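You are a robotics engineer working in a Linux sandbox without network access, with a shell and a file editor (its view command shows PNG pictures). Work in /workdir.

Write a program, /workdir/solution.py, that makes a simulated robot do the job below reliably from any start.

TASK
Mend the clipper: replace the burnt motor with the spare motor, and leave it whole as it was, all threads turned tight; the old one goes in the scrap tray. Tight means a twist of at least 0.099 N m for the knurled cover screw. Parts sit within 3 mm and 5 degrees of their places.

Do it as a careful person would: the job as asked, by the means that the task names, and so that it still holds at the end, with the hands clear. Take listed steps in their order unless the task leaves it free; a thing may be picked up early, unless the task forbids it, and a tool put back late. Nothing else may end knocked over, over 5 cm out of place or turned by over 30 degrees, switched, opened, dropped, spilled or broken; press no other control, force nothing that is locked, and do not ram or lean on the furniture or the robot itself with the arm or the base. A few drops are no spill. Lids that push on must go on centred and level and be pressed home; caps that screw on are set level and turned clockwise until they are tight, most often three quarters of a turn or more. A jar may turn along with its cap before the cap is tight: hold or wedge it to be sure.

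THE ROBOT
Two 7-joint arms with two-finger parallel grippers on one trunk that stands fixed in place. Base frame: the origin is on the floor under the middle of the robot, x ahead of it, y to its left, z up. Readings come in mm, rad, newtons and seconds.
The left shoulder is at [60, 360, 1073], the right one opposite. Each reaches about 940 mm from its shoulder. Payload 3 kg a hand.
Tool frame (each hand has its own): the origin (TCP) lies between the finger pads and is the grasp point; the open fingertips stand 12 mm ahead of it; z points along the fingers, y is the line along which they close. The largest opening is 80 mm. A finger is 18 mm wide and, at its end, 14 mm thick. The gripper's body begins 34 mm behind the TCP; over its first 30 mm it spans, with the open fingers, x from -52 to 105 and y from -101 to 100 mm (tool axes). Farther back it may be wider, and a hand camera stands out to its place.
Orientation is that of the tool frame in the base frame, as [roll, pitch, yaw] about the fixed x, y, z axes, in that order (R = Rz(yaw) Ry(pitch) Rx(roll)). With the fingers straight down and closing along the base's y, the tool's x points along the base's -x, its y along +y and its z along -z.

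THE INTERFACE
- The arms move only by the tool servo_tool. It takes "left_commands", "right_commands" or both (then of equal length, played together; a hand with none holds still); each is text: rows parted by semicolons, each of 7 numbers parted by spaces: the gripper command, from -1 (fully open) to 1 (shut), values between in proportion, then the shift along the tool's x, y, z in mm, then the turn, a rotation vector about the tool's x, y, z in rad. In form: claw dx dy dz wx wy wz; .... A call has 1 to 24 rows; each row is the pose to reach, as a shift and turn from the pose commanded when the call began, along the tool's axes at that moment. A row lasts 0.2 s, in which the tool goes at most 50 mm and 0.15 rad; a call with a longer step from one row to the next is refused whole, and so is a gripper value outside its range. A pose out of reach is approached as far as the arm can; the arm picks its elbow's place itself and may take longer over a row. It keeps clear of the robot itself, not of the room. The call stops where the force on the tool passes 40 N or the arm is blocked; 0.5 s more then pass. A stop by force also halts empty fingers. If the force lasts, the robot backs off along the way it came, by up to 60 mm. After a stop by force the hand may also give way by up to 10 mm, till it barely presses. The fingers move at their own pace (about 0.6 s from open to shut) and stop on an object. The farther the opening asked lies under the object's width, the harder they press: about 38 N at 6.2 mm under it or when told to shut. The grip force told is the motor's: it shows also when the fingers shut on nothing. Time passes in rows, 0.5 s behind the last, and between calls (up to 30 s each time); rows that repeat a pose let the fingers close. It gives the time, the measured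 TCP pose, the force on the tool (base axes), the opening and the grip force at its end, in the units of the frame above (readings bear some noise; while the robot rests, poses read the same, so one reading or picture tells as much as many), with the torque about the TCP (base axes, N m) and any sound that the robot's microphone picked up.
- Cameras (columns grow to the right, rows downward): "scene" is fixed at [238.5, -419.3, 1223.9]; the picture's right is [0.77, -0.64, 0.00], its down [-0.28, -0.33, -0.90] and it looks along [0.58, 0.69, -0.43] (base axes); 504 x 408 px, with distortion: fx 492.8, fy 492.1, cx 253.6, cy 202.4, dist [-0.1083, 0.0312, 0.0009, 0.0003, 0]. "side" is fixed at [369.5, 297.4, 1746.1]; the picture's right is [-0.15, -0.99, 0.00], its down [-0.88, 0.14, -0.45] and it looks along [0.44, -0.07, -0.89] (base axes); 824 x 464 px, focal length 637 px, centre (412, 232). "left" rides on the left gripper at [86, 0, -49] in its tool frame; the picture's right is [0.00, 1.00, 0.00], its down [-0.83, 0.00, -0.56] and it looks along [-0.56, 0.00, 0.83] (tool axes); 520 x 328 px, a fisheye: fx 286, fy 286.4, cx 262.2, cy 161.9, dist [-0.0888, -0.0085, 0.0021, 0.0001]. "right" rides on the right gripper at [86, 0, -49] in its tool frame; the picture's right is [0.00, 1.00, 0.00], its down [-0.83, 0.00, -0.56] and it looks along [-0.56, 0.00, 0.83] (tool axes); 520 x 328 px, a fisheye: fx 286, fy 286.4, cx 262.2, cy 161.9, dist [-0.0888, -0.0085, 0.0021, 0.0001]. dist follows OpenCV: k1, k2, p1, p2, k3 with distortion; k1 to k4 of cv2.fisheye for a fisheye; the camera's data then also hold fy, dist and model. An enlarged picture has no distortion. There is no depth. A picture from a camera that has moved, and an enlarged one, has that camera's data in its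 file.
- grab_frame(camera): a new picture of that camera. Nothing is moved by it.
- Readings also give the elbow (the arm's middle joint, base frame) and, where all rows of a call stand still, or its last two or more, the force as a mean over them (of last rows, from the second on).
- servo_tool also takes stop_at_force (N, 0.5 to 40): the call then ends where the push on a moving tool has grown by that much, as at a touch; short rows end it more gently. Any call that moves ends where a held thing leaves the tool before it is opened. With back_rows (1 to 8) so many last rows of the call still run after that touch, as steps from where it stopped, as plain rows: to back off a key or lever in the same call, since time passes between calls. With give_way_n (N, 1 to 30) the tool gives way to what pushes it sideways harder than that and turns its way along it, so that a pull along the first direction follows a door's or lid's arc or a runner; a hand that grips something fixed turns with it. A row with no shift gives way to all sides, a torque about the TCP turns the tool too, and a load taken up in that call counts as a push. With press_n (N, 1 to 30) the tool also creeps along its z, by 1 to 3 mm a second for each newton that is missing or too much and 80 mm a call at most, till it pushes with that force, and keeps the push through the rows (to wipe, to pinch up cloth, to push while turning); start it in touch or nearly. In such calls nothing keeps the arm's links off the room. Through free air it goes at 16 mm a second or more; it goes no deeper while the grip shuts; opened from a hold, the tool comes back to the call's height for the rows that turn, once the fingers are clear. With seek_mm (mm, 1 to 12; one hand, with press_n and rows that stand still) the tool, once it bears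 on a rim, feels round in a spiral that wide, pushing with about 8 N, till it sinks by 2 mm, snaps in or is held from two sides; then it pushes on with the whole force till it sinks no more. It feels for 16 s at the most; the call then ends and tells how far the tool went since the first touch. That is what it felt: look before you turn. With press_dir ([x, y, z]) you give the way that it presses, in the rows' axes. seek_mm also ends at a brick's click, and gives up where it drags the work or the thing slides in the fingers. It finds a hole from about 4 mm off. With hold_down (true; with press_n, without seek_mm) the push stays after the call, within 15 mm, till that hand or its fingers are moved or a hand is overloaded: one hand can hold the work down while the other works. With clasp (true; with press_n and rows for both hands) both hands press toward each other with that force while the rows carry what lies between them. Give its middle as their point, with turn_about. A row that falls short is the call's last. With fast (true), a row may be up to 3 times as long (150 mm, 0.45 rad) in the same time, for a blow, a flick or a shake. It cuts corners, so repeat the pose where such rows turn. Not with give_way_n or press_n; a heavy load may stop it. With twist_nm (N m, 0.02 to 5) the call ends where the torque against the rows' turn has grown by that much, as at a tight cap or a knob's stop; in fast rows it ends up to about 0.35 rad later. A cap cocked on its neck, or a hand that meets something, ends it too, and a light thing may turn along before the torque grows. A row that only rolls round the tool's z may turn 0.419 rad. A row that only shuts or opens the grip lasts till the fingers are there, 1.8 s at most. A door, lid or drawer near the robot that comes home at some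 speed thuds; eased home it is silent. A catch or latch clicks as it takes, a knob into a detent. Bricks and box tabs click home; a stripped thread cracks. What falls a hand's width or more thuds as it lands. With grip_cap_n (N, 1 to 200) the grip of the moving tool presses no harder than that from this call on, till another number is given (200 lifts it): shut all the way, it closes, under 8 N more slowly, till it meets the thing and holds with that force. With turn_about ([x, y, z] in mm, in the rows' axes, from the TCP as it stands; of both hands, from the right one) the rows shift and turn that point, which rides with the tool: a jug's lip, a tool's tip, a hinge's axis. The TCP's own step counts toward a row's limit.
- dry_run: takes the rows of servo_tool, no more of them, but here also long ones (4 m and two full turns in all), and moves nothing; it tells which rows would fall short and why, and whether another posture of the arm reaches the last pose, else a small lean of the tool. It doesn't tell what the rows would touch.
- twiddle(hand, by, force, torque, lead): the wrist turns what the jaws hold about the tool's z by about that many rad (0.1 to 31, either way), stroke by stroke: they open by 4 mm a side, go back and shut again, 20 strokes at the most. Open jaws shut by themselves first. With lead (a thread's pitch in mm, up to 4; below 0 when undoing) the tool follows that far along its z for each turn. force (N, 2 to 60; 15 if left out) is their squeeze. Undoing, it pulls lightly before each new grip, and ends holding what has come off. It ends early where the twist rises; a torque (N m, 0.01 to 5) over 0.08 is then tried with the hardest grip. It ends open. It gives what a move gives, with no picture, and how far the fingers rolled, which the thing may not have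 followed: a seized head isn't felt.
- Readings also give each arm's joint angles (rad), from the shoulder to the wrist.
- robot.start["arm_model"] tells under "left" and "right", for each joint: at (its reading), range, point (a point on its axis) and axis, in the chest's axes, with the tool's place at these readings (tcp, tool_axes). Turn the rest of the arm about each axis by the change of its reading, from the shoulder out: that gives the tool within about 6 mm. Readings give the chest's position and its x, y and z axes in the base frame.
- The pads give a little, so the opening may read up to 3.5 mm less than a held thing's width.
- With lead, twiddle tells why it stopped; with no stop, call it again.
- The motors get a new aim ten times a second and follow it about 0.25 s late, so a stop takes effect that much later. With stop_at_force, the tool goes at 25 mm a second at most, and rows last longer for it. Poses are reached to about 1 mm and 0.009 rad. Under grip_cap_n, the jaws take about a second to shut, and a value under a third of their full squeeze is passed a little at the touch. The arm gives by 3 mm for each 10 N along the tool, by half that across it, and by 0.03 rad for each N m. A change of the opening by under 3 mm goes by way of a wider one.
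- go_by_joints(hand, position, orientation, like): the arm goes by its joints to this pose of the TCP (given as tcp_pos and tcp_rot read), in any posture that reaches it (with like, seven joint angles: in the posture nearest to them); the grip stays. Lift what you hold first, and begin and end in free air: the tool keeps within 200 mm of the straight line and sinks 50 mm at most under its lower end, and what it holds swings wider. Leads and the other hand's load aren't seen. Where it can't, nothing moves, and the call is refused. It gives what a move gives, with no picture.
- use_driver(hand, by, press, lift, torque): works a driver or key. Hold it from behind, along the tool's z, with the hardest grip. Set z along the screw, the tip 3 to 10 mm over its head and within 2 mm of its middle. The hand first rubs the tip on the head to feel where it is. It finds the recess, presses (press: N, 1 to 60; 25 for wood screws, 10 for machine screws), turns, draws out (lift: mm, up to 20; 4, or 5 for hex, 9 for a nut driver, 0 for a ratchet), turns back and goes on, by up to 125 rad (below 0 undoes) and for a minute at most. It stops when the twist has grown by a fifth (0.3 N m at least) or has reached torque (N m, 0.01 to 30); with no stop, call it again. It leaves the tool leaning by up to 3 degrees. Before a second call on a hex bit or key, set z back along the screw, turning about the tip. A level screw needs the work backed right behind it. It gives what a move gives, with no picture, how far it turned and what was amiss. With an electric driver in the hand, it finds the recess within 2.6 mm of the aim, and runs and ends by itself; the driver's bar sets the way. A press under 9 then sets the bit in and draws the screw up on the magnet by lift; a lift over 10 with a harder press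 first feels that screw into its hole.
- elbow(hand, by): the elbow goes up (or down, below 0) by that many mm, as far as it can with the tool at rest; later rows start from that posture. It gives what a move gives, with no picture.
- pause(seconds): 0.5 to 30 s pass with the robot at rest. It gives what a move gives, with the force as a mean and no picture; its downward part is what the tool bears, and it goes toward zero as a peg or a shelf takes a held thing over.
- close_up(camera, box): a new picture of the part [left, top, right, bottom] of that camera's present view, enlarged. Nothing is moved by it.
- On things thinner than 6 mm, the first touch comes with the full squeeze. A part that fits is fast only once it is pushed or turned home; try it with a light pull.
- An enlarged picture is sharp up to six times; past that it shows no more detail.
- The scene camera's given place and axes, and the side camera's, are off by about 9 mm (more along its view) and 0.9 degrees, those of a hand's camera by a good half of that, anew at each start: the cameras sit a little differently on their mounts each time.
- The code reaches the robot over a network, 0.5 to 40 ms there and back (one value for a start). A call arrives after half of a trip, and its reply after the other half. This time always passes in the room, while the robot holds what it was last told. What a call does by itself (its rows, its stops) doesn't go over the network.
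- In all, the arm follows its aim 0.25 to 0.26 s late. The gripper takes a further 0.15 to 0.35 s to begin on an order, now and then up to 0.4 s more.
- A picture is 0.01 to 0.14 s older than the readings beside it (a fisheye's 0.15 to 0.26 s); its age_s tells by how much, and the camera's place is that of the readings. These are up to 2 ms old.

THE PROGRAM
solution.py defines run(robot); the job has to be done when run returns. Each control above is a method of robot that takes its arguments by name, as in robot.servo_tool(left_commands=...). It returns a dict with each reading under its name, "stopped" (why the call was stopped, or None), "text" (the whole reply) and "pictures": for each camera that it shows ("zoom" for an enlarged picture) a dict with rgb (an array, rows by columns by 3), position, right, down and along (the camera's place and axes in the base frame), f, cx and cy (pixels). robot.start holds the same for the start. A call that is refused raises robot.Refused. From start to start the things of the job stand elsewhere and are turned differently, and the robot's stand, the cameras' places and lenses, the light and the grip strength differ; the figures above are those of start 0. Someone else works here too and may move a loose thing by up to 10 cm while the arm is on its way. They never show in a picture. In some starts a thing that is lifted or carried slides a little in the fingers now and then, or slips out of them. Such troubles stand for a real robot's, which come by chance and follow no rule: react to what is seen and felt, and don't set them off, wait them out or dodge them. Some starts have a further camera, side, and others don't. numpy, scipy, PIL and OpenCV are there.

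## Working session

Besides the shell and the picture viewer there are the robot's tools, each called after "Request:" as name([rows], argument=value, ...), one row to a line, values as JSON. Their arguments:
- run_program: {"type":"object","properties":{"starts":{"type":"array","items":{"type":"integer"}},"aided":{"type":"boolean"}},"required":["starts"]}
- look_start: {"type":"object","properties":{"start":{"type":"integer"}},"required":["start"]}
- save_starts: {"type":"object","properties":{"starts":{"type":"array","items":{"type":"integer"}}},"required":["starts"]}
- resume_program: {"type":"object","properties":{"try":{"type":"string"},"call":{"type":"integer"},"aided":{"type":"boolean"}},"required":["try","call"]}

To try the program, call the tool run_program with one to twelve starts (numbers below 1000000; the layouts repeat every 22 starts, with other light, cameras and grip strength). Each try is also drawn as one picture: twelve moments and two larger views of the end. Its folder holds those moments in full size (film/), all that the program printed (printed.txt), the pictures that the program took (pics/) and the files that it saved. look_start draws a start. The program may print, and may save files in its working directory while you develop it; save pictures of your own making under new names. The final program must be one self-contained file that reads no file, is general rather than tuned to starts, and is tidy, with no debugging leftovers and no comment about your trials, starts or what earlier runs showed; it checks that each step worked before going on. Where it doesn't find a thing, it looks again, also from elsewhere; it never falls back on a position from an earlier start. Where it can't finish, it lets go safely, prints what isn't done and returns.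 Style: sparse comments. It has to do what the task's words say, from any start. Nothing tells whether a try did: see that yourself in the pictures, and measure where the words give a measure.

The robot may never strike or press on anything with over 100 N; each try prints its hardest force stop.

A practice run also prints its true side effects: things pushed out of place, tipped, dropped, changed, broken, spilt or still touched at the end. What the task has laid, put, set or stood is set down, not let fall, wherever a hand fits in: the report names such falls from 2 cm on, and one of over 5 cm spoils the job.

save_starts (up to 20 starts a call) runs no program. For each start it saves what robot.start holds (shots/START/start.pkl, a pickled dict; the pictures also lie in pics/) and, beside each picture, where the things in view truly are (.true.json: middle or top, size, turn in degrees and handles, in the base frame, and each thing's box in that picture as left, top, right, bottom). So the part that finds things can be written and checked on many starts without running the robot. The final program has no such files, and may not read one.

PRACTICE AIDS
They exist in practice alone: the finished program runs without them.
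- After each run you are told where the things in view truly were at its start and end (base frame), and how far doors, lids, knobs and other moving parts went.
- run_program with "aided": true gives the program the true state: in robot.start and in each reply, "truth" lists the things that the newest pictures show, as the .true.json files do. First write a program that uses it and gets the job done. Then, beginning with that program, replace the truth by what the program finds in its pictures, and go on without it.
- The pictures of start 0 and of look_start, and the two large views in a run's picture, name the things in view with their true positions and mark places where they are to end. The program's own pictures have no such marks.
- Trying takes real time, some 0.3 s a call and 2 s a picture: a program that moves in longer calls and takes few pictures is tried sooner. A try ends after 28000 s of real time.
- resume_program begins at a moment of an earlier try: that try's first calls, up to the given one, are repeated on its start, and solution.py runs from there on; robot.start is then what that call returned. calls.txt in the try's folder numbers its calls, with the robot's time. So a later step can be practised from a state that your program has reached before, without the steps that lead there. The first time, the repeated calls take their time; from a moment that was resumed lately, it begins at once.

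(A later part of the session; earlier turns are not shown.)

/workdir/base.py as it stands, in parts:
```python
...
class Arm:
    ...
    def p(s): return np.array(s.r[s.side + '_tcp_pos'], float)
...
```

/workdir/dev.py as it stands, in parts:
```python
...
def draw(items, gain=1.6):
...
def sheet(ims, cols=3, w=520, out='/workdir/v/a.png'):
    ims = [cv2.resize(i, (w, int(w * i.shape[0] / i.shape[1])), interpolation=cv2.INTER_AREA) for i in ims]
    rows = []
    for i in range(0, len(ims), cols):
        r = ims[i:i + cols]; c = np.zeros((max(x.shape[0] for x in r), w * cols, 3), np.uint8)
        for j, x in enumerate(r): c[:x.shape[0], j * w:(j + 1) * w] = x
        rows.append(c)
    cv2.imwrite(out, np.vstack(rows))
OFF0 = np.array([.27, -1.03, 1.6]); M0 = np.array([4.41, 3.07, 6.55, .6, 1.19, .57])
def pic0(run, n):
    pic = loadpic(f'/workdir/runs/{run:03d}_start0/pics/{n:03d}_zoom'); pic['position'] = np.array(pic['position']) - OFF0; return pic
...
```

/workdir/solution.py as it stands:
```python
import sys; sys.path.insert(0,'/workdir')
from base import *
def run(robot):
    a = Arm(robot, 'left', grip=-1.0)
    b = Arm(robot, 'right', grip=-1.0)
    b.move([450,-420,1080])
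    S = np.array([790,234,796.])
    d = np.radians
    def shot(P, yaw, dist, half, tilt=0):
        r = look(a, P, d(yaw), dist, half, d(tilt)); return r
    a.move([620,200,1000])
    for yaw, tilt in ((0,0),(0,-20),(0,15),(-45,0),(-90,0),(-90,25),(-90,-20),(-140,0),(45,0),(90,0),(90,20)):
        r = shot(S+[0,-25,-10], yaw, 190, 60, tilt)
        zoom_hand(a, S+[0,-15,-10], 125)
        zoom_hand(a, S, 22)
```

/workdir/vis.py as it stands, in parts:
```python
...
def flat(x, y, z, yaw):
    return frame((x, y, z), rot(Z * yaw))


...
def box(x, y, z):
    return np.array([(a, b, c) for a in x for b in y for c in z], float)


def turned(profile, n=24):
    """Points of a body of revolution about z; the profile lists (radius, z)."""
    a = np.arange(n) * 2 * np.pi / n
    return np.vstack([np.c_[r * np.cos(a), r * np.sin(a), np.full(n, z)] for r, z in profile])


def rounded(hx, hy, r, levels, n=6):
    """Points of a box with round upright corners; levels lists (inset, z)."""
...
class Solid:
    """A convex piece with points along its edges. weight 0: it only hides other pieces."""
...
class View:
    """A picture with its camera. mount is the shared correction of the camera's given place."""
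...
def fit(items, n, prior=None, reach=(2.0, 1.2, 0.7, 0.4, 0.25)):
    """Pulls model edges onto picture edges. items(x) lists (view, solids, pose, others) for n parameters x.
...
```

View /workdir/v/a.png

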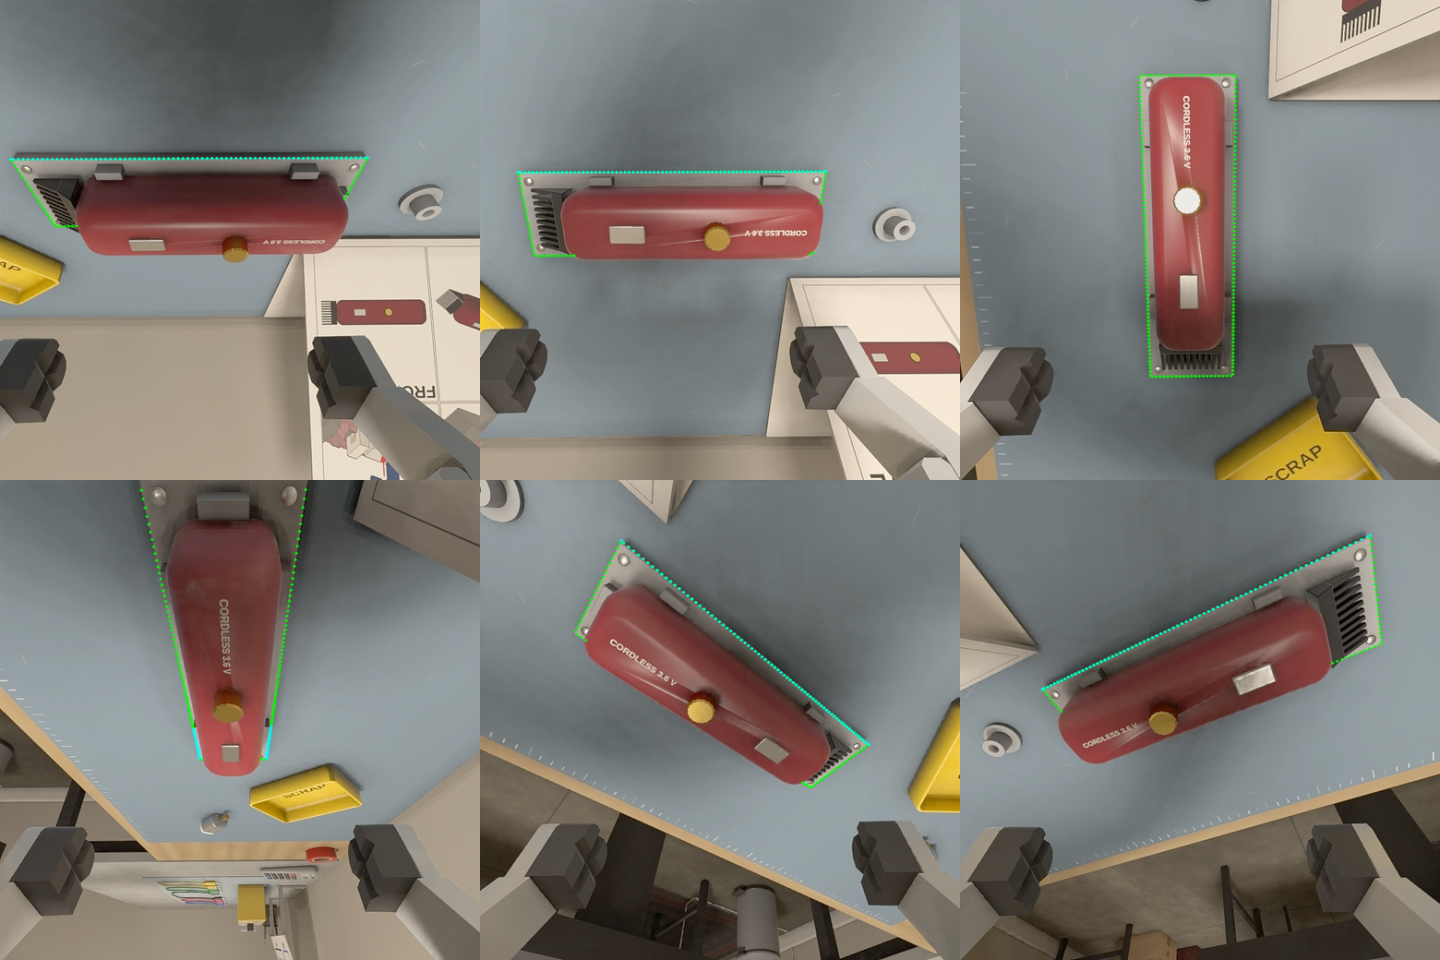

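```bash
cd /workdir; cat > /tmp/m4.py <<'E'
import sys; sys.path.insert(0,'/workdir')
from vis import *; from dev import *
import glob
mount=np.array([4.9,3,6,.55,.9,.57])
ns=[int(f[-12:-9]) for f in sorted(glob.glob('runs/021_start0/pics/*zoom.png'))]
V=[View(pic0(21,n),mount) for n in ns]
mid,wide,near=V[0::3],V[1::3],V[2::3]
del mid[8]
h=-np.pi/2
HEAD=[Solid(turned([(7.95,-10),(7.95,-0.8),(7.15,0)]))]
SW=[Solid(box((-11,11),(-5.9,5.9),(-1.5,0)))]
JIG=[Solid(box((-113,113),(-33,33),(-6,0)),step=3)]
def shell(rc,a,b,hx=85,hy=23): 
    return [Solid(rounded(hx,hy,rc,[(0,-3)]+[(a*(1-np.cos(t)),28-b+b*np.sin(t)) for t in np.linspace(0,np.pi/2,7)]),step=3)]
def P(b,x,k,yaw=None): return flat(b[0]+x[k],b[1]+x[k+1],b[2]+x[k+2],h+(0 if yaw is None else x[yaw]/50))
Tc=flat(790,220,763,h); COV=shell(14,12,12)
def items(x):
    mount[:]=M0+x[:6]
    Th=P((790,234,801),x,6)@SC(1+x[9]/8,1+x[9]/8,1)
    Ts=P((790,179,792),x,10,13)@SC(1+x[14]/10,1+x[15]/5.5,1)
    Tj=P((790,206,748),x,16,19)@SC(1+x[20]/111,1+x[21]/31,1+x[22]/6)
    return [(v,HEAD,Th,()) for v in mid+near]+[(v,SW,Ts,()) for v in mid]+[(v,JIG,Tj,[(COV,Tc)]) for v in wide]
x,s=fit(items,23,reach=(1.2,.7,.4,.25,.25)); print(mount,x[6:10],x[10:16],x[16:],s)
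for rc,a,b in ((14,12,12),(14,14,14),(14,10,14),(14,12,16),(16,14,14),(16,12,14),(16,16,16),(12,12,12),(12,12,16),(18,14,14),(14,14,18),(14,12,20),(14,9,20)):
    COV=shell(rc,a,b)
    def items(x):
        Tc=flat(790+x[0],220+x[1],763,h+x[2]/50)@SC(1+x[3]/85,1+x[4]/23,1+x[5]/28)
        return [(v,COV,Tc,()) for v in mid+wide]
    x,s=fit(items,6,reach=(1.2,.7,.4,.25,.25)); print(rc,a,b,x,round(s,3))
E
python3 /tmp/m4.py
```

```text
[5.33 2.88 5.85 0.52 0.66 0.49] [-0.07  0.2  -0.08 -0.  ] [ 0.2  -0.41 -0.08  0.25 -0.06 -0.07] [ 0.08  0.38  0.49  0.15 -0.19  0.25  0.97] 0.7943630126506317
14 12 12 [ 0.02 -0.03  0.16  1.32 -0.38 -1.74] 0.658
14 14 14 [-0.03 -0.04  0.15  1.55 -0.24 -0.44] 0.687
14 10 14 [-0.06 -0.05  0.15  1.62 -0.19 -2.01] 0.687
14 12 16 [-0.1  -0.01  0.14  1.89  0.   -0.8 ] 0.695
16 14 14 [-0.02 -0.22  0.14  1.94 -0.25 -0.36] 0.657
16 12 14 [-0.05 -0.27  0.13  2.03 -0.22 -1.11] 0.657
16 16 16 [-0.09  0.12  0.14  2.79 -0.    0.72] 0.669
12 12 12 [-0.01 -0.13  0.14  1.   -0.36 -2.  ] 0.654
12 12 16 [-0.11 -0.21  0.14  1.33 -0.02 -0.79] 0.676
18 14 14 [-0.02  0.02  0.15  3.19 -0.23 -0.4 ] 0.637
14 14 18 [-0.14  0.02  0.13  2.17  0.23  0.44] 0.678
14 12 20 [-0.14  0.04  0.12  2.43  0.48 -0.25] 0.645
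14 9 20 [-0.16 -0.01  0.13  2.28  0.39 -1.88] 0.664
```

```bash
cd /workdir; python3 - <<'E'
from dev import *
ims=[np.clip(255*(pic0(r,n)['rgb'][:,:,::-1]/255.)**(1/1.6),0,255).astype(np.uint8) for r,n in ((11,92),(11,102),(11,104),(15,205),(15,209),(15,211))]
sheet(ims,3,480)
E
```

```text
(no output)
```

View /workdir/v/a.png

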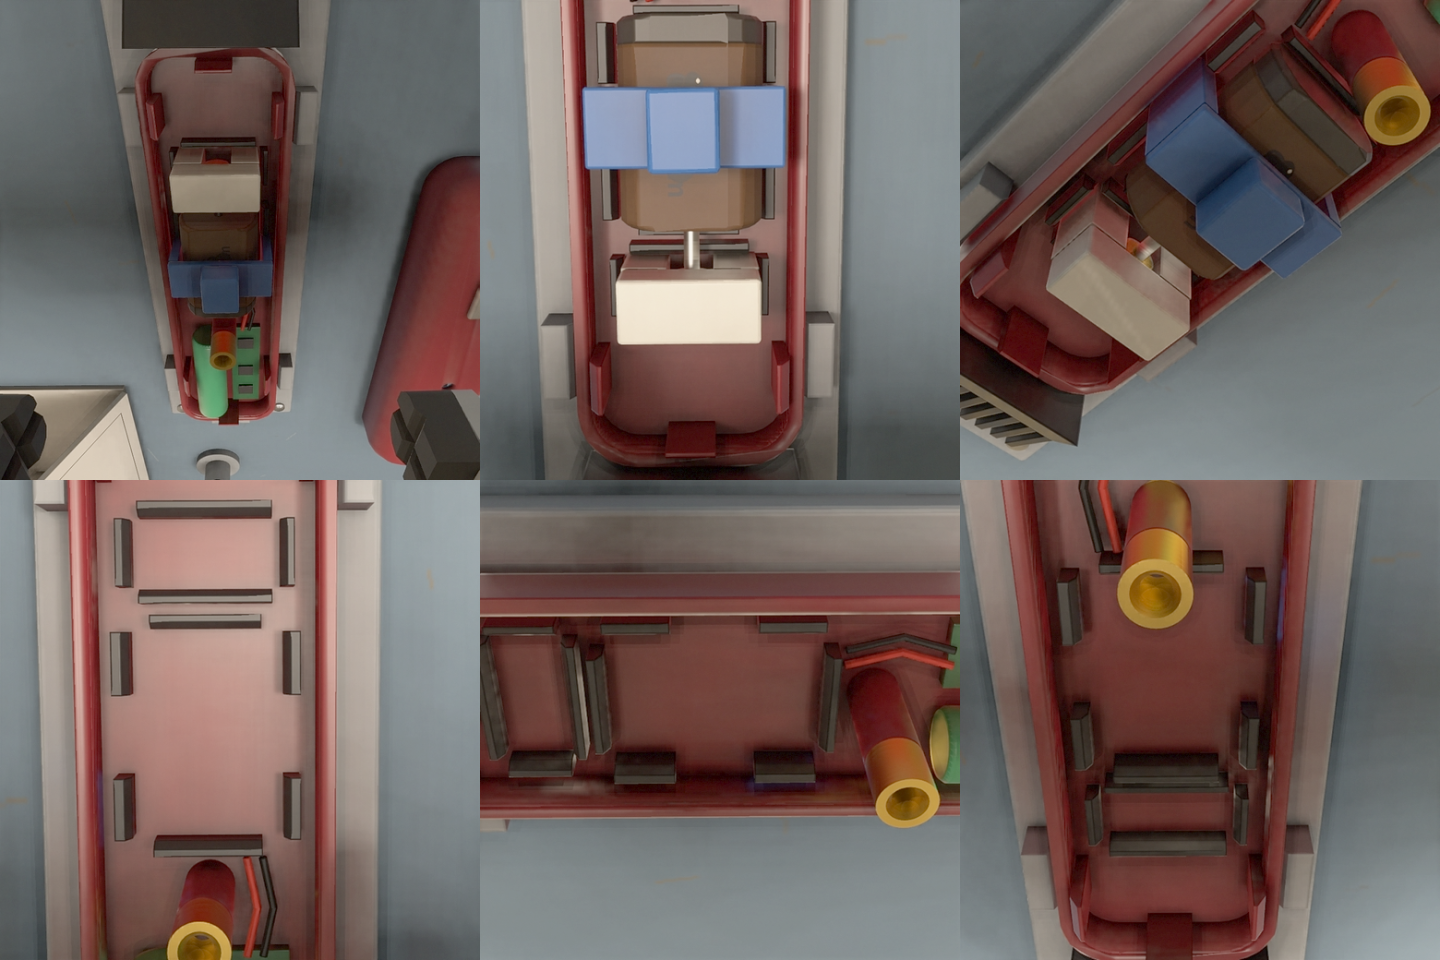

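```bash
cd /workdir; sed -i 's/M0 = np.array(\[4.41, 3.07, 6.55, .6, 1.19, .57\])/M0 = np.array([5.0, 2.95, 6.1, .55, .85, .52])/' dev.py; cat > /tmp/m5.py <<'E'
import sys; sys.path.insert(0,'/workdir')
from vis import *; from dev import *
mount=M0.copy()
A=[View(pic0(11,n),mount) for n in (95,97,100,102,104,107,109)]
E=[View(pic0(15,n),mount) for n in (205,207,209,211,213)]
B=[View(pic0(15,n),mount) for n in (217,219,221)]
C=[View(pic0(15,n),mount) for n in (224,226,229)]
D=[View(pic0(15,n),mount) for n in (232,234,236)]
YOKE=[Solid(box((-6,6),(-13,13),(15,24)))]+[Solid(box((-6,6),(s*4.5,s*13),(0,15))) for s in (1,-1)]
CLAMP=[Solid(box((-7,7),(-17.5,17.5),(20.5,23.5))),Solid(box((-7,7),(-6,6),(23.5,31.5)))]+[Solid(box((-7,7),(s*14.5,s*17.5),(0,20.5))) for s in (1,-1)]
POST=[Solid(turned([(5,-8),(5,0)]),step=1),Solid(turned([(3,-0.02),(3,0.02)]),step=1)]
def prism(x0,x1,hy=13.5,hz=10,cy=3,cz=3,z=10): return np.array([(x,sy*a,z+sz*b) for x in (x0,x1) for sy in (1,-1) for sz in (1,-1) for a,b in ((hy,hz-cz),(hy-cy,hz))])
def rod(r,x0,x1,z=10,y=0): return turned([(r,x0),(r,x1)],12)[:,[2,0,1]]+[0,y,z]
MOTOR=[Solid(prism(-14,19)),Solid(prism(-19,-14)),Solid(rod(1,19,29)),Solid(rod(4,29,37))]
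h=-np.pi/2
def items(x):
    P=lambda b,k: flat(b[0]+x[k],b[1]+x[k+1],b[2]+x[k+2],h+x[k+3]/50)
    Ty,Tc,Tp=P((790,172,754),0),P((790,205,754),4),P((790,234,786),8)
    return [(v,YOKE[:1],Ty,[(CLAMP,Tc)]) for v in A]+[(v,CLAMP[:2],Tc,[(YOKE,Ty)]) for v in A]+[(v,POST,Tp,[(CLAMP,Tc)]) for v in A]+[(v,POST,P((790,234,786),12),()) for v in E]+[(v,CLAMP,P((700,120,742),16),()) for v in B]+[(v,YOKE,P((700,58,742),20),()) for v in C]+[(v,MOTOR,P((771,58,742),24),()) for v in D]
x,s=fit(items,28,reach=(3,2,2,1.2,.7,.4,.25,.25)); print(x.reshape(-1,4),s)
ims=draw(items(x)); sheet([ims[i] for i in (1,4,10,12,13,16,18,19,20)],3,480)
E
python3 /tmp/m5.py
```

```text
[[ 0.85 -0.19  0.04  0.17]
 [ 0.42 -0.16  0.18  0.33]
 [ 0.33 -0.03  0.77 -5.96]
 [-0.16  0.44  0.99 18.63]
 [ 0.5   0.   -0.31  0.38]
 [-0.25 -0.02  0.01  0.5 ]
 [-0.43  0.65  0.5   0.36]] 0.8187891136558145
```

View /workdir/v/a.png

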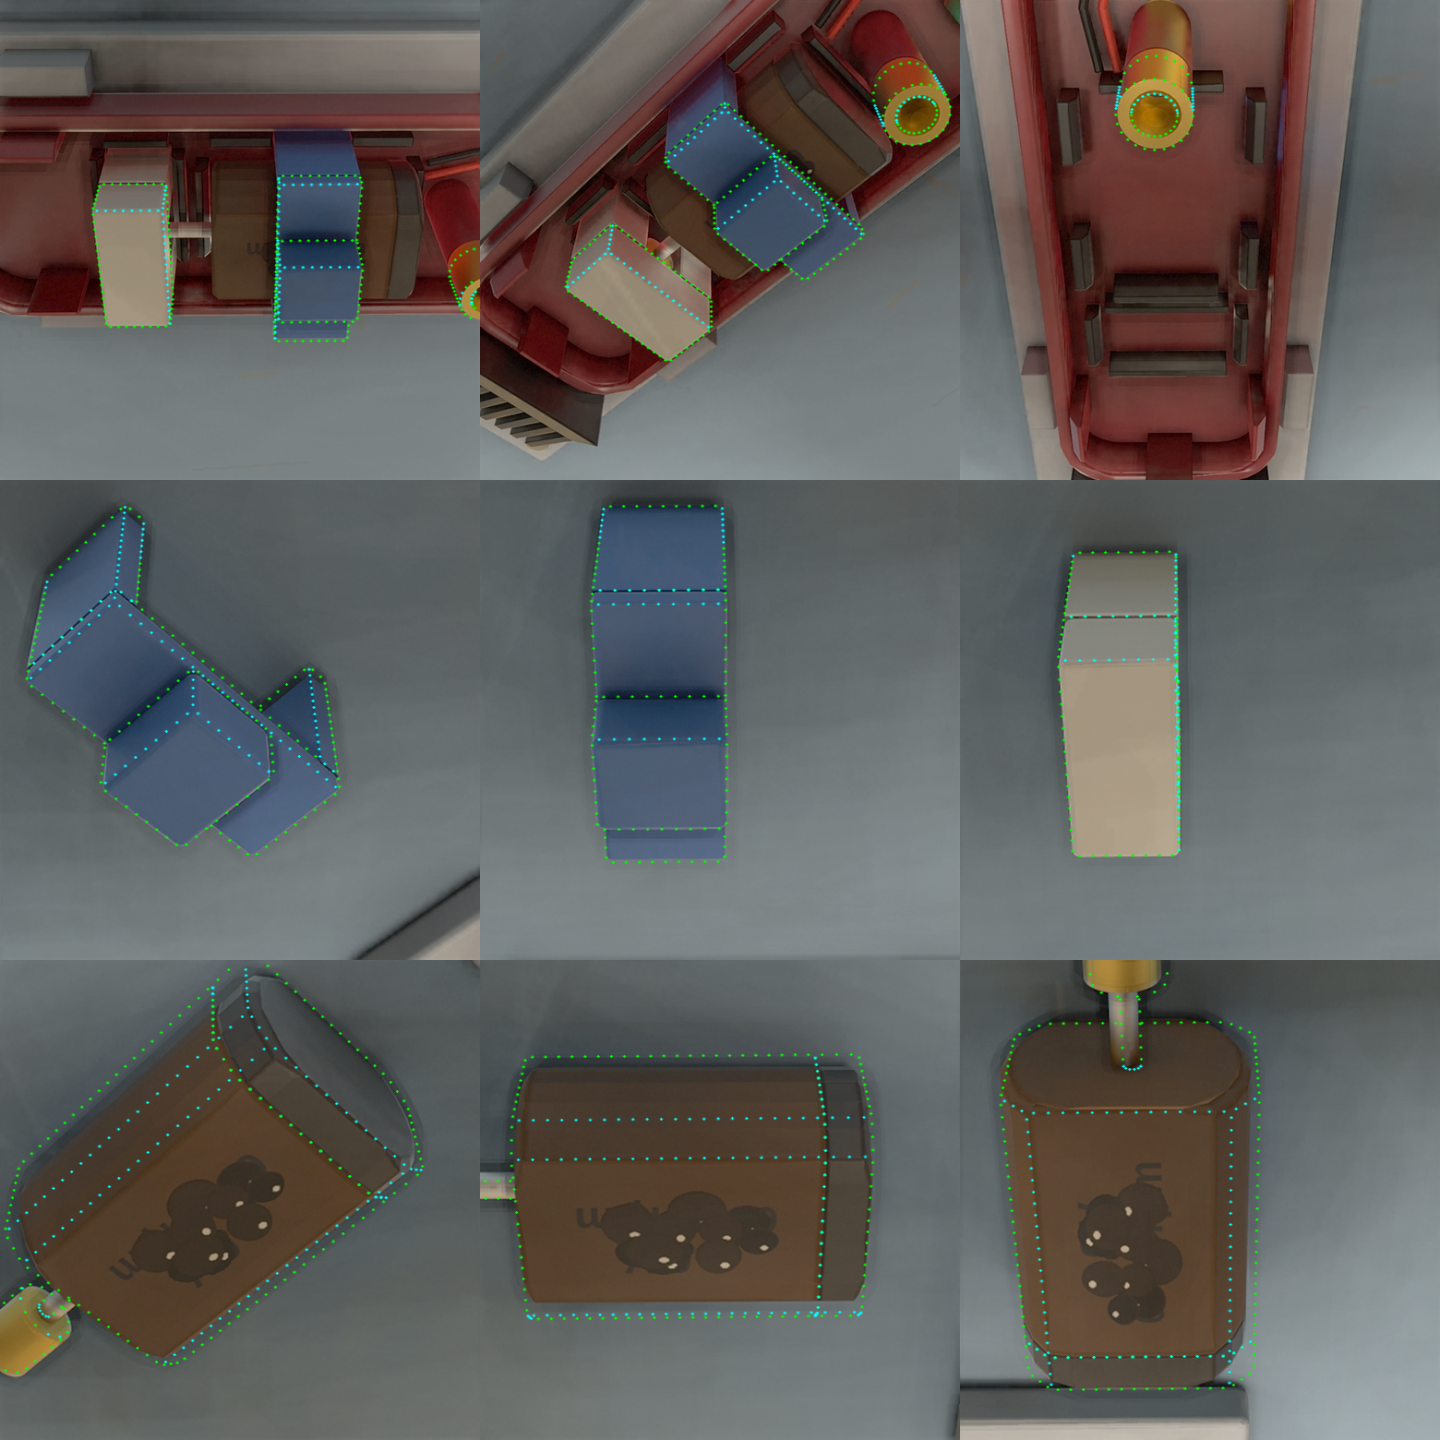

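```bash
cd /workdir; mkdir -p src; cp vis.py src/a_vis.py; python3 - <<'E'
import pickle
s=pickle.load(open('shots/14/start.pkl','rb'))
print(s['arm_model']['left'])
import json
for n in range(20):
    th={}
    import glob
    for f in glob.glob(f'shots/{n}/pics/*.true.json'):
        for t in json.load(open(f))['things']:
            if 'centre' in t: th[t['name']]=t
    print(n,[ (k[:6],*[int(v) for v in th[k]['centre'][:2]],int(th[k]['yaw'])) for k in ('knurled cover screw','spare motor','scrap tray','leaflet') if k in th], [k for k in th if k not in ('knurled cover screw','spare motor','scrap tray','leaflet','clipper cover','hair clipper body')], th['hair clipper body']['size'])
E
grep -h "fall\|short" runs/*/printed.txt | cut -c1-300 | head -5
```

```text
{'at': [0.09669, 0.05742, 0.0747, 2.10382, -0.00541, 0.9807, 0.17401], 'range': [[-2.86234, 2.86234], [-1.72788, 1.72788], [-2.86234, 2.86234], [0.10472, 3.03687], [-2.86234, 2.86234], [-0.57596, 3.12414], [-3.64774, 2.07694]], 'point': [[60.0, 360.0, 0.0], [60.0, 360.0, 0.0], [78.0, 358.3, 315.5], [159.2, 344.2, 310.8], [518.7, 281.4, 165.6], [518.7, 281.4, 165.6], [605.4, 266.2, 58.6]], 'axis': [[0.0, 0.0, -1.0], [0.0965, 0.9953, 0.0], [-0.057, 0.0055, -0.9984], [0.1704, 0.9854, -0.0043], [-0.8183, 0.1439, 0.5565], [0.1733, 0.9849, 0.0001], [0.0, -0.0001, 1.0]], 'slides': [False, False, False, False, False, False, False], 'tcp': [605.4, 266.2, -41.4], 'tool_axes': [[-1.0, 0.0002, 0.0], [0.0002, 1.0, 0.0001], [0.0, 0.0001, -1.0]]}
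0 [('knurle', 790, 234, -90), ('spare ', 762, -89, 55)] [] [199.0, 46.0, 36.0]
1 [('knurle', 790, 184, -90), ('spare ', 702, -48, -44), ('scrap ', 750, -175, -90), ('leafle', 919, 495, -84)] [] [199.0, 46.0, 36.0]
2 [('knurle', 690, 134, -90), ('spare ', 754, -106, 39), ('scrap ', 637, -168, 33), ('leafle', 821, 452, -91)] ['insulating tape'] [199.0, 46.0, 36.0]
3 [('knurle', 740, 84, -90), ('spare ', 770, -101, 162), ('scrap ', 787, -212, -173)] [] [199.0, 46.0, 36.0]
4 [('knurle', 690, 134, -90), ('spare ', 782, 45, 5), ('scrap ', 644, -102, -26), ('leafle', 839, 402, -89)] [] [199.0, 46.0, 36.0]
5 [('knurle', 690, 134, -90), ('spare ', 805, 10, 121), ('scrap ', 602, -99, -173), ('leafle', 846, 457, -90)] [] [199.0, 46.0, 36.0]
6 [('knurle', 790, 184, -90), ('spare ', 836, -51, -61), ('scrap ', 750, -175, -90)] [] [199.0, 46.0, 36.0]
7 [('knurle', 790, 134, -90), ('spare ', 671, 52, 66), ('scrap ', 750, -225, -90), ('leafle', 908, 471, -82)] [] [199.0, 46.0, 36.0]
8 [('knurle', 790, 134, -90), ('spare ', 847, -69, -131), ('scrap ', 707, -67, -85)] [] [199.0, 46.0, 36.0]
9 [('knurle', 790, 134, -90), ('spare ', 661, 41, -111), ('scrap ', 750, -225, -90), ('leafle', 933, 446, -92)] [] [199.0, 46.0, 36.0]
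10 [('knurle', 690, 134, -90), ('spare ', 563, 87, -107), ('scrap ', 650, -225, -90), ('leafle', 845, 462, -91)] [] [199.0, 46.0, 36.0]
11 [('knurle', 690, 134, -90), ('spare ', 758, -29, 112), ('scrap ', 639, -84, 34), ('leafle', 833, 408, -89)] ['insulating tape'] [199.0, 46.0, 36.0]
12 [('knurle', 790, 234, -90), ('spare ', 801, -19, -58), ('scrap ', 702, -9, 95)] [] [199.0, 46.0, 36.0]
13 [('knurle', 690, 84, -90), ('spare ', 731, -176, 165), ('scrap ', 650, -275, -90), ('leafle', 823, 393, -91)] [] [199.0, 46.0, 36.0]
14 [('knurle', 690, 134, -90), ('spare ', 790, -56, -118), ('scrap ', 650, -225, -90), ('leafle', 811, 446, -89)] ['insulating tape'] [199.0, 46.0, 36.0]
{'stopped': None, 'text': 'left hand would fall short: row 1 (row 1: the arm is stretched; short by 132.0 mm and 0.0 rad; no clear posture reaches the last pose from here)', 'left hand would fall short': 'row 1 (row 1: the arm is stretched; short by 132.0 mm and 0.0 rad; no clear posture reaches theTraceback (most recent call last):
  File "<stdin>", line 11, in <module>
KeyError: 'hair clipper body'
```

```bash
cd /workdir; rm src/a_vis.py; cat > src/1_geo.py <<'E'
"""Replaces the burnt motor of a hair clipper. Units: mm, rad, N, N m."""
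import itertools

import cv2
import numpy as np
from scipy.optimize import least_squares
from scipy.spatial import ConvexHull
from scipy.spatial.transform import Rotation

X, Y, Z = np.eye(3)
DOWN = np.diag([-1., 1., -1.])
DEG = np.pi / 180
inv, norm = np.linalg.inv, np.linalg.norm


class Setback(Exception):
    """A step did not work and may be tried afresh."""


class Stuck(Exception):
    """The job cannot be finished."""


# Poses

def rot(v):
    return Rotation.from_rotvec(v).as_matrix()


def rotvec(R):
    return Rotation.from_matrix(R[:3, :3]).as_rotvec()


def frame(p=(0, 0, 0), R=np.eye(3)):
    T = np.eye(4)
    T[:3, 3], T[:3, :3] = p, R
    return T


def flat(x, y, z, yaw=0.0):
    return frame((x, y, z), rot(Z * yaw))


def moved(T, pts):
    return np.asarray(pts, float) @ T[:3, :3].T + T[:3, 3]


def shifted(T, d):
    return frame(d) @ T


def nudged(T, x, about=(0, 0, 0)):
    """T shifted by x[:3] and turned by x[3:] fiftieths of a rad about one of its own points."""
    c = moved(T, about)
    return frame(c + x[:3], rot(np.asarray(x[3:]) / 50)) @ shifted(T, -c)


def heading(T):
    return np.arctan2(T[1, 0], T[0, 0])


def wrap(a):
    return (a + np.pi) % (2 * np.pi) - np.pi


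def gap(A, B):
    return norm(A[:3, 3] - B[:3, 3]), norm(rotvec(A[:3, :3].T @ B[:3, :3]))


def grid(*axes):
    return np.array(list(itertools.product(*axes)), float)


E
cat > src/2_vis.py <<'E'
# Shapes

def turned(profile, n=24):
    """Points of a body of revolution about z; the profile lists (radius, z)."""
    a = np.arange(n) * 2 * np.pi / n
    return np.vstack([np.c_[r * np.cos(a), r * np.sin(a), np.full(n, z)] for r, z in profile])


def rounded(hx, hy, r, levels, n=6):
    """Points of a box with round upright corners; levels lists (inset, z)."""
    pts = []
    for k, (sx, sy) in enumerate(((1, 1), (-1, 1), (-1, -1), (1, -1))):
        for a in (k + np.arange(n + 1) / n) * np.pi / 2:
            pts += [(sx * (hx - r) + (r - d) * np.cos(a), sy * (hy - r) + (r - d) * np.sin(a), z) for d, z in levels]
    return np.array(pts)


class Solid:
    """A convex piece with points along its edges. With weight 0 it only hides other pieces."""

    def __init__(self, pts, colour=None, weight=1.0, step=1.5):
        hull = ConvexHull(pts)
        self.pts, self.colour = pts[hull.vertices], colour
        self.planes = np.unique(hull.equations.round(5), axis=0)
        rows = []
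        for i, (tri, near) in enumerate(zip(hull.simplices, hull.neighbors)):
            for k, j in enumerate(near):
                n1, n2 = hull.equations[i, :3], hull.equations[j, :3]
                if i < j and n1 @ n2 < 0.99999 and weight:
                    a, b = pts[np.delete(tri, k)]
                    size = norm(b - a)
                    n = max(1, round(size / step))
                    rows += [[*(a + (b - a) * (m + 0.5) / n), *((b - a) / size), *n1, *n2, weight * size / n / step]
                             for m in range(n)]
        self.edges = np.array(rows).reshape(-1, 13)

    def hides(self, pts, eye):
        d0 = pts @ self.planes[:, :3].T + self.planes[:, 3]
        slope = self.planes[:, :3] @ eye + self.planes[:, 3] - d0
        t = -d0 / np.where(np.abs(slope) < 1e-9, 1e-9, slope)
        enter = np.where(slope < 0, t, 0).max(1)
        leave = np.where(slope > 0, t, 1).min(1)
        return (leave - np.maximum(enter, 0)) * norm(eye - pts, axis=1) > 0.4


def visible_edges(solids, T, eye, others=()):
    """Points, tangents and weights of the outline and creases seen from eye, in the model's frame."""
    e = moved(inv(T), eye)
    out = []
    for s in solids:
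        E = s.edges
        f1, f2 = (((e - E[:, :3]) * E[:, k:k + 3]).sum(1) > 0 for k in (6, 9))
        crease = f1 & f2 & ((E[:, 6:9] * E[:, 9:12]).sum(1) < 0.8)
        E = np.c_[E[:, :6], E[:, 12] * np.where(crease, 0.4, 1)][(f1 != f2) | crease]
        for o in solids:
            if o is not s and len(E):
                E = E[~o.hides(E[:, :3], e)]
        out.append(E)
    E = np.vstack(out)
    for group, pose in others:
        back = inv(pose)
        for o in group:
            E = E[~o.hides(moved(back @ T, E[:, :3]), moved(back, eye))]
    return E[:, :3], E[:, 3:6], E[:, 6]


# Pictures

class View:
    """A picture with its camera. mount, shared by a camera's views, corrects its given place."""

    def __init__(self, pic, mount, hidden_by=()):
        self.pic, self.mount, self.hidden_by = pic, mount, list(hidden_by)
        self.rgb = np.asarray(pic['rgb'])
        self.given = frame(pic['position'], np.array([pic['right'], pic['down'], pic['along']], float).T)
        self.log = np.log(self.rgb.astype(np.float32) + 12)
        self.cache = {}

    @property
    def T(self):
        return self.given @ frame(self.mount[:3], rot(self.mount[3:] / 100))

    @property
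    def eye(self):
        return self.T[:3, 3]

    def project(self, pts):
        return project(self.pic, self.T, pts)

    def inside(self, uv, margin=2):
        h, w = self.rgb.shape[:2]
        return ((uv > margin) & (uv < [w - 1 - margin, h - 1 - margin])).all(-1)

    def scale(self, p):
        return self.pic['f'] / norm(p - self.eye)

    def slopes(self, blur):
        if blur not in self.cache:
            im = cv2.GaussianBlur(self.log, (0, 0), blur)
            grey = im.mean(2, keepdims=True)
            im = np.dstack([grey, 1.5 * (im[..., :1] - im[..., 2:]), 1.5 * (im[..., 1:2] - grey)])
            self.cache[blur] = [cv2.Sobel(im, cv2.CV_32F, *d, ksize=3, scale=blur * 2.5 / 8) for d in ((1, 0), (0, 1))]
        return self.cache[blur]

    def strength(self, uv, normal, blur=1.3):
        """How plainly an edge with that normal shows at each pixel, 0 to 1."""
        gx, gy = (sample(g, uv) for g in self.slopes(blur))
        nx, ny = normal[..., :1], normal[..., 1:]
        across, along = ((gx * nx + gy * ny) ** 2).sum(-1), ((gy * nx - gx * ny) ** 2).sum(-1)
        e = np.sqrt(np.maximum(across - 2 * along, 0))
        return e / (e + 0.15)

    def contour(self, solids, T, others=()):
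        P, t, w = visible_edges(solids, T, self.eye, [*others, *self.hidden_by])
        uv = self.project(moved(T, P))
        d = self.project(moved(T, P + t)) - uv
        size = norm(d, axis=1) + 1e-9
        keep = self.inside(uv, 4)
        w = w * np.minimum(size / self.scale(T[:3, 3]), 1)
        return P[keep], uv[keep], (np.c_[-d[:, 1], d[:, 0]] / size[:, None])[keep], w[keep]


def project(pic, T, pts):
    P = (np.asarray(pts, float) - T[:3, 3]) @ T[:3, :3]
    x = P[..., :2] / np.maximum(P[..., 2:], 1e-3)
    if pic.get('model') == 'fisheye':
        r = np.maximum(norm(x, axis=-1, keepdims=True), 1e-9)
        t = np.arctan(r)
        x = x * t * np.polyval([*pic['dist'][3::-1], 1], t * t) / r
    return x * [pic['f'], pic.get('fy', pic['f'])] + [pic['cx'] - 0.5, pic['cy'] - 0.5]


def sample(image, uv):
    return cv2.remap(image, np.ascontiguousarray(uv, np.float32), None, cv2.INTER_LINEAR)


def fit(items, prior, reach=(2.0, 1.2, 0.7, 0.4, 0.25)):
    """Pulls model edges onto picture edges. items(x) lists (view, solids, pose, others) for parameters x,
    whose spreads prior gives. Returns x and the share of the edges that the pictures bear out."""
    n = len(prior)
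    x, stiff, score = np.zeros(n), 1 / np.square(np.asarray(prior, float)), 0.0
    for sigma in reach:
        found = []
        for view, solids, T, others in items(x):
            P, uv, normal, w = view.contour(solids, T, others)
            px = view.scale(T[:3, 3])
            s = np.linspace(-3, 3, 37) * max(sigma * px, 1.5)
            e = np.zeros((0, len(s)))
            if len(P):
                e = view.strength(uv[:, None] + normal[:, None] * s[:, None], normal[:, None])
            found.append((P, uv, normal / px, w, np.broadcast_to(s / px, e.shape), e))

        def offsets(x):
            return np.concatenate([((v.project(moved(T, P)) - uv) * normal).sum(1)
                                   for (v, _, T, _), (P, uv, normal, *_) in zip(items(x), found)])

        w, s, e = (np.concatenate([f[k] for f in found]) for k in (3, 4, 5))
        if len(w) < 8:
            return x, 0.0
        J = np.array([offsets(x + d * 0.05) for d in np.eye(n)]).T / 0.05
        before, after = np.roll(e, 1, 1), np.roll(e, -1, 1)
        peak = (e >= before) & (e > after)
        peak[:, [0, -1]] = False
        between = 0.5 * (before - after) / np.minimum(before + after - 2 * e, -1e-6)
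        s = s + (s[:, 1:2] - s[:, :1]) * np.clip(between, -0.5, 0.5)
        dx = np.zeros(n)
        for _ in range(6):
            like = peak * e ** 2 * np.exp(-0.5 * ((s - (J @ dx)[:, None]) / sigma) ** 2)
            total = like.sum(1) + 1e-9
            trust = w * total / (total + 0.1) / max(sigma, 0.5) ** 2
            dx = np.linalg.solve(J.T @ (J * trust[:, None]) + np.diag(stiff),
                                 J.T @ (trust * (like * s).sum(1) / total) - stiff * x)
        x = x + dx
        support = peak * np.minimum(e / 0.45, 1) * np.exp(-0.5 * ((s - (J @ dx)[:, None]) / 0.45) ** 2)
        score = float(w @ support.max(1) / w.sum())
    items(x)
    return x, score


E
cat > src/4_arm.py <<'E'
# Arms

SHOULDER = {'left': np.array([60., 360., 1073.]), 'right': np.array([60., -360., 1073.])}
WRIST_MIDDLE = {'left': -0.785, 'right': 0.785}
CAMERA = frame((86, 0, -49), np.array([[0, 1, 0], [-0.8272, 0, -0.5619], [-0.5619, 0, 0.8272]]).T)


def tool(p, yaw, pitch=0.0, roll=0.0):
    """Fingers down, the camera behind the heading yaw. A pitch over 0 raises the camera."""
    return frame(p, rot(Z * yaw) @ DOWN @ rot(Y * pitch) @ rot(X * roll))


def aimed_at(p, yaw, pitch, distance):
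    T = tool((0, 0, 0), yaw, pitch)
    return shifted(T, p - moved(T @ CAMERA, Z * distance))


def finger_solids(opening):
    return [Solid(np.vstack([grid((-10, 10), s * (opening / 2 + np.array([-0.5, 16])), (13, -10)),
                             grid((-12, 12), s * (opening / 2 + np.array([2, 32])), (-45,))]), weight=0)
            for s in (1, -1)]


class Arm:
    def __init__(self, robot, side):
        self.robot, self.side = robot, side
        self.reply, self.lens = robot.start, robot.start['pictures'][side]
        self.aim, self.opening = self.pose, 80.0
        self.mount, self.offsets = np.zeros(6), []

    def read(self, name):
        return self.reply[f'{self.side}_{name}']

    @property
    def pose(self):
        return frame(self.read('tcp_pos'), Rotation.from_euler('xyz', self.read('tcp_rot')).as_matrix())

    @property
    def width(self):
        return self.read('gripper_width')

    def split(self, T):
        """The tool's lean from the vertical, its yaw as the wrist can take it, and the wrist's share of that."""
        axis = np.cross(-Z, T[:3, 2])
        lean = axis * np.arctan2(norm(axis), -T[2, 2]) / max(norm(axis), 1e-9)
        out = T[:3, 3] - 207 * T[:3, 2] - SHOULDER[self.side]
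        middle = np.arctan2(out[1], out[0]) + WRIST_MIDDLE[self.side]
        share = wrap(heading(rot(-lean) @ T[:3, :3] @ DOWN) - middle)
        return lean, middle + share, share

    def spare_reach(self, T):
        out = T[:3, 3] - 207 * T[:3, 2] - SHOULDER[self.side]
        across = out - T[:3, 2] * (out @ T[:3, 2])
        return 714 - norm(out - 88 * across / norm(across))

    def reaches(self, T):
        return self.spare_reach(T) > 0 and abs(self.split(T)[2]) < 2.7

    def line(self, A, B, step, turn=0.13):
        (lean0, yaw0, _), (lean1, yaw1, _) = self.split(A), self.split(B)
        n = int(max(gap(A, B)[0] / step, (abs(yaw1 - yaw0) + norm(lean1 - lean0)) / turn)) + 1
        return [frame(A[:3, 3] + t * (B - A)[:3, 3],
                      rot(lean0 + t * (lean1 - lean0)) @ rot(Z * (yaw0 + t * (yaw1 - yaw0))) @ DOWN)
                for t in np.arange(1, n + 1) / n]

    def play(self, rows, **options):
        """Plays (opening, pose) rows in one call and tells why it stopped, if it did."""
        text = []
        for opening, T in rows:
            D = inv(self.aim) @ T
            text.append(' '.join(f'{v:.4f}' for v in (1 - opening / 40, *D[:3, 3], *rotvec(D))))
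        self.reply = self.robot.servo_tool(**{f'{self.side}_commands': '; '.join(text)}, **options)
        self.opening, self.aim = rows[-1]
        off, turn = gap(self.aim, self.pose)
        why = self.reply['stopped'] or ((off > 12 or turn > 0.1) and 'fell short')
        if why:
            self.aim = self.pose
        return why

    def follow(self, poses, **options):
        for i in range(0, len(poses), 20):
            why = self.play([(self.opening, T) for T in poses[i:i + 20]], **options)
            if why:
                return why

    def go(self, T, step=30.0, **options):
        return self.follow(self.line(self.aim, T, step) + [T], **options)

    def settle(self, T, within=0.4):
        """Corrects the command until the measured pose is T."""
        for _ in range(8):
            now = self.pose
            d, w = (T - now)[:3, 3], rotvec(T[:3, :3] @ now[:3, :3].T)
            if norm(d * [1, 1, 0.5]) < within and norm(w) < 0.015 * within:
                return
            gain = 1 if norm(d) > 1.5 else 0.7
            if self.follow(self.line(self.aim, frame(self.aim[:3, 3] + gain * d, rot(0.7 * w) @ self.aim[:3, :3]), 10)):
                return

    def jaws(self, opening):
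        self.play([(opening, self.aim)] * 2)

    def rest(self):
        self.reply = self.robot.pause(seconds=0.5)

    def load(self):
        self.rest()
        return -self.read('mean force')[2]

    def photo(self, p=None, half=None):
        """The whole picture, or an enlarged one of half mm around the point p."""
        self.rest()
        pose = self.pose
        eye = pose @ CAMERA @ frame(self.mount[:3], rot(self.mount[3:] / 100))
        if p is None:
            pic = dict(self.robot.grab_frame(camera=self.side)['pictures'][self.side])
        else:
            size = np.array(self.lens['rgb'].shape[1::-1])
            h = min(half * self.lens['f'] / norm(p - eye[:3, 3]), size.min() / 2 - 1)
            centre = np.clip(project(self.lens, eye, p), h, size - h)
            reply = self.robot.close_up(camera=self.side, box=[float(v) for v in (*(centre - h), *(centre + h))])
            pic = dict(reply['pictures']['zoom'])
        # The camera's given place and the tool's reading differ by a steady offset.
        self.offsets.append(pic['position'] - (pose @ CAMERA)[:3, 3])
        pic['position'] = pic['position'] - np.median(self.offsets, axis=0)
        view = View(pic, self.mount, [(finger_solids(self.width), pose)])
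        view.tool = pose
        return view


E
cat > src/x_gather.py <<'E'
import pickle
def run(robot):
    L, R = Arm(robot, 'left'), Arm(robot, 'right')
    shots = []
    def shot(tag, arm, p=None, half=None):
        v = arm.photo(p, half); shots.append((tag, v.pic, v.tool, arm.width, arm.offsets[-1])); return v
    def go(arm, T):
        if not arm.reaches(T): print('unreachable', arm.side, T[:3,3].round(), arm.spare_reach(T), arm.split(T)[2]); return False
        why = arm.go(T, 40)
        if why: print('stop', why, T[:3,3])
        return True
    truth = {}
    def note(r):
        for t in r.get('truth', []):
            if 'centre' in t: truth[t['name']] = t
    note(robot.start)
    go(R, tool((450, -420, 1060), 0))
    go(L, tool((480, 260, 1040), 0)); shot('survey', L)
    note(robot.grab_frame(camera='left'))
    go(L, tool((480, -60, 1040), 0)); shot('survey', L)
    note(robot.grab_frame(camera='left'))
    S = np.array(truth['knurled cover screw']['centre']) + [0, 0, 6]
    P = S + [0, -27, -2]
    go(L, aimed_at(P, 0, 0, 250)); shot('wide', L, P - [0, 0, 20], 135); shot('cal', L, P, 55)
    shot('stand', L, S + [10, 146, -45], 60)
    for yaw, pitch, d in ((60, 0, 140), (0, -20, 170), (-90, 22, 140), (-90, -10, 210), (-160, 0, 160)):
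        if go(L, aimed_at(P, yaw * DEG, pitch * DEG, d)): shot('cal', L, P, 55)
    go(L, aimed_at(P, 0, 0, 250))
    Q = S + [10, 146, -42]
    for yaw, pitch, d in ((0, 0, 200), (30, -10, 220)):
        if go(L, aimed_at(Q, yaw * DEG, pitch * DEG, d)): shot('stand', L, Q, 45)
    go(L, aimed_at(P, 0, 0, 250))
    for name, half in (('spare motor', 45), ('scrap tray', 85)):
        Q = np.array(truth[name]['centre'])
        for yaw, pitch, d in ((0, 0, 220), (-60, -12, 230)):
            if go(L, aimed_at(Q, yaw * DEG, pitch * DEG, d)): shot(name, L, Q, half)
    go(L, tool((450, 420, 1060), 0))
    for T in (tool((500, -250, 1000), 0.6), aimed_at(P, 60 * DEG, -12 * DEG, 300), aimed_at(P, 0, -12 * DEG, 260), aimed_at(P, 110 * DEG, -5 * DEG, 280)):
        if go(R, T): shot('rcal', R, P, 55); shot('rwide', R, P - [0, 0, 20], 135)
    Q = np.array(truth['spare motor']['centre'])
    if go(R, aimed_at(Q, 20 * DEG, -10 * DEG, 200)): shot('rspare', R, Q, 45)
    pickle.dump((shots, truth), open('shots.pkl', 'wb'))
E
cat > build.sh <<'E'
#!/bin/sh
cd /workdir; cat "$@" > solution.py; python3 -m py_compile solution.py
E
chmod +x build.sh; ./build.sh src/1_geo.py src/2_vis.py src/4_arm.py src/x_gather.py
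```

```text
(no output)
```

Request:
run_program(starts=[14,17,8,10], aided=true)

```text
start 14: the program ran to its end; ended at 83 s after 70 calls; force stops 0; side effects: none; picture: runs/022_start14/film.png
truly, at the start (base frame, mm): spare motor middle [790.0, -56.0, 752.0], turned -118.0 degrees; clipper cover middle [690.0, 120.0, 778.0], turned -90.0 degrees; knurled cover screw middle [690.0, 134.0, 790.0], turned -90.0 degrees; scrap tray top [650.0, -225.0, 746.0], turned -90.0 degrees; scrap tray middle [650.0, -225.0, 753.0], turned -90.0 degrees; hair clipper body middle [690.0, 105.0, 768.0], turned -90.0 degrees; leaflet middle [811.0, 446.0, 875.0], turned -89.0 degrees; insulating tape middle [870.0, -420.0, 749.0], turned -90.0 degrees
truly, at the end (base frame, mm): spare motor middle [790.0, -56.0, 752.0], turned -118.0 degrees; clipper cover middle [690.0, 120.0, 778.0], turned -90.0 degrees; knurled cover screw middle [690.0, 134.0, 790.0], turned -90.0 degrees; scrap tray top [650.0, -225.0, 746.0], turned -90.0 degrees; scrap tray middle [650.0, -225.0, 753.0], turned -90.0 degrees; hair clipper body middle [690.0, 105.0, 768.0], turned -90.0 degrees; insulating tape middle [870.0, -420.0, 749.0], turned -90.0 degrees; leaflet middle [811.0, 446.0, 875.0], turned -89.0 degrees
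unreachable left [752. -56. 885.] -5.99336766249121 1.326025456573504
unreachable left [ 612. -225.  886.] -2.8597817151381832 1.5990684450976422

start 17: the program ran to its end; ended at 66 s after 55 calls; force stops 0; side effects: none; picture: runs/022_start17/film.png
truly, at the start (base frame, mm): spare motor middle [730.0, 33.0, 752.0], turned 174.0 degrees; clipper cover middle [840.0, 220.0, 778.0], turned -90.0 degrees; knurled cover screw middle [840.0, 234.0, 790.0], turned -90.0 degrees; scrap tray top [854.0, -3.0, 746.0], turned -162.0 degrees; hair clipper body middle [840.0, 205.0, 768.0], turned -90.0 degrees; scrap tray middle [854.0, -3.0, 753.0], turned -162.0 degrees
truly, at the end (base frame, mm): spare motor middle [730.0, 33.0, 752.0], turned 174.0 degrees; clipper cover middle [840.0, 220.0, 778.0], turned -90.0 degrees; knurled cover screw middle [840.0, 234.0, 790.0], turned -90.0 degrees; scrap tray top [854.0, -3.0, 746.0], turned -162.0 degrees; scrap tray middle [854.0, -3.0, 753.0], turned -162.0 degrees; hair clipper body middle [840.0, 205.0, 768.0], turned -90.0 degrees
unreachable left [840. 175. 853.] -21.798745848832255 -0.461313368019618
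unreachable left [816.  -3. 886.] -37.24303940816458 1.232451891660431
unreachable right [779. 101. 972.] -20.55295255955923 -0.2839863749421614
unreachable right [747. 207. 944.] -59.166603469192296 -1.5071670209782946
unreachable right [870. 125. 970.] -144.80424946684695 0.6137996030540638

start 8: the program ran to its end; ended at 74 s after 65 calls; force stops 0; side effects: none; picture: runs/022_start8/film.png
truly, at the start (base frame, mm): spare motor middle [847.0, -69.0, 752.0], turned -131.0 degrees; clipper cover middle [790.0, 120.0, 778.0], turned -90.0 degrees; knurled cover screw middle [790.0, 134.0, 790.0], turned -90.0 degrees; scrap tray top [707.0, -67.0, 746.0], turned -85.0 degrees; scrap tray middle [707.0, -67.0, 753.0], turned -85.0 degrees; hair clipper body middle [790.0, 105.0, 768.0], turned -90.0 degrees
truly, at the end (base frame, mm): spare motor middle [847.0, -69.0, 752.0], turned -131.0 degrees; clipper cover middle [790.0, 120.0, 778.0], turned -90.0 degrees; knurled cover screw middle [790.0, 134.0, 790.0], turned -90.0 degrees; scrap tray top [707.0, -67.0, 746.0], turned -85.0 degrees; scrap tray middle [707.0, -67.0, 753.0], turned -85.0 degrees; hair clipper body middle [790.0, 105.0, 768.0], turned -90.0 degrees; insulating tape middle [970.0, -420.0, 749.0], turned -90.0 degrees; leaflet middle [940.0, 344.0, 875.0], turned -91.0 degrees
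unreachable left [790.  75. 853.] -14.368143042014935 -0.32503478793411533
unreachable left [809. -69. 885.] -61.721983149459106 1.3049321319303573
unreachable right [820.  25. 970.] -54.691409358989404 0.6866264192722964

start 10: the program ran to its end; ended at 85 s after 73 calls; force stops 0; side effects: none; picture: runs/022_start10/film.png
truly, at the start (base frame, mm): spare motor middle [563.0, 87.0, 752.0], turned -107.0 degrees; clipper cover middle [690.0, 120.0, 778.0], turned -90.0 degrees; knurled cover screw middle [690.0, 134.0, 790.0], turned -90.0 degrees; scrap tray top [650.0, -225.0, 746.0], turned -90.0 degrees; scrap tray middle [650.0, -225.0, 753.0], turned -90.0 degrees; hair clipper body middle [690.0, 105.0, 768.0], turned -90.0 degrees; leaflet middle [845.0, 462.0, 875.0], turned -91.0 degrees
truly, at the end (base frame, mm): spare motor middle [563.0, 87.0, 752.0], turned -107.0 degrees; clipper cover middle [690.0, 120.0, 778.0], turned -90.0 degrees; knurled cover screw middle [690.0, 134.0, 790.0], turned -90.0 degrees; scrap tray top [650.0, -225.0, 746.0], turned -90.0 degrees; hair clipper body middle [690.0, 105.0, 768.0], turned -90.0 degrees; scrap tray middle [650.0, -225.0, 753.0], turned -90.0 degrees
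unreachable left [ 612. -225.  886.] -2.8597817151381832 1.5990684450976422
```

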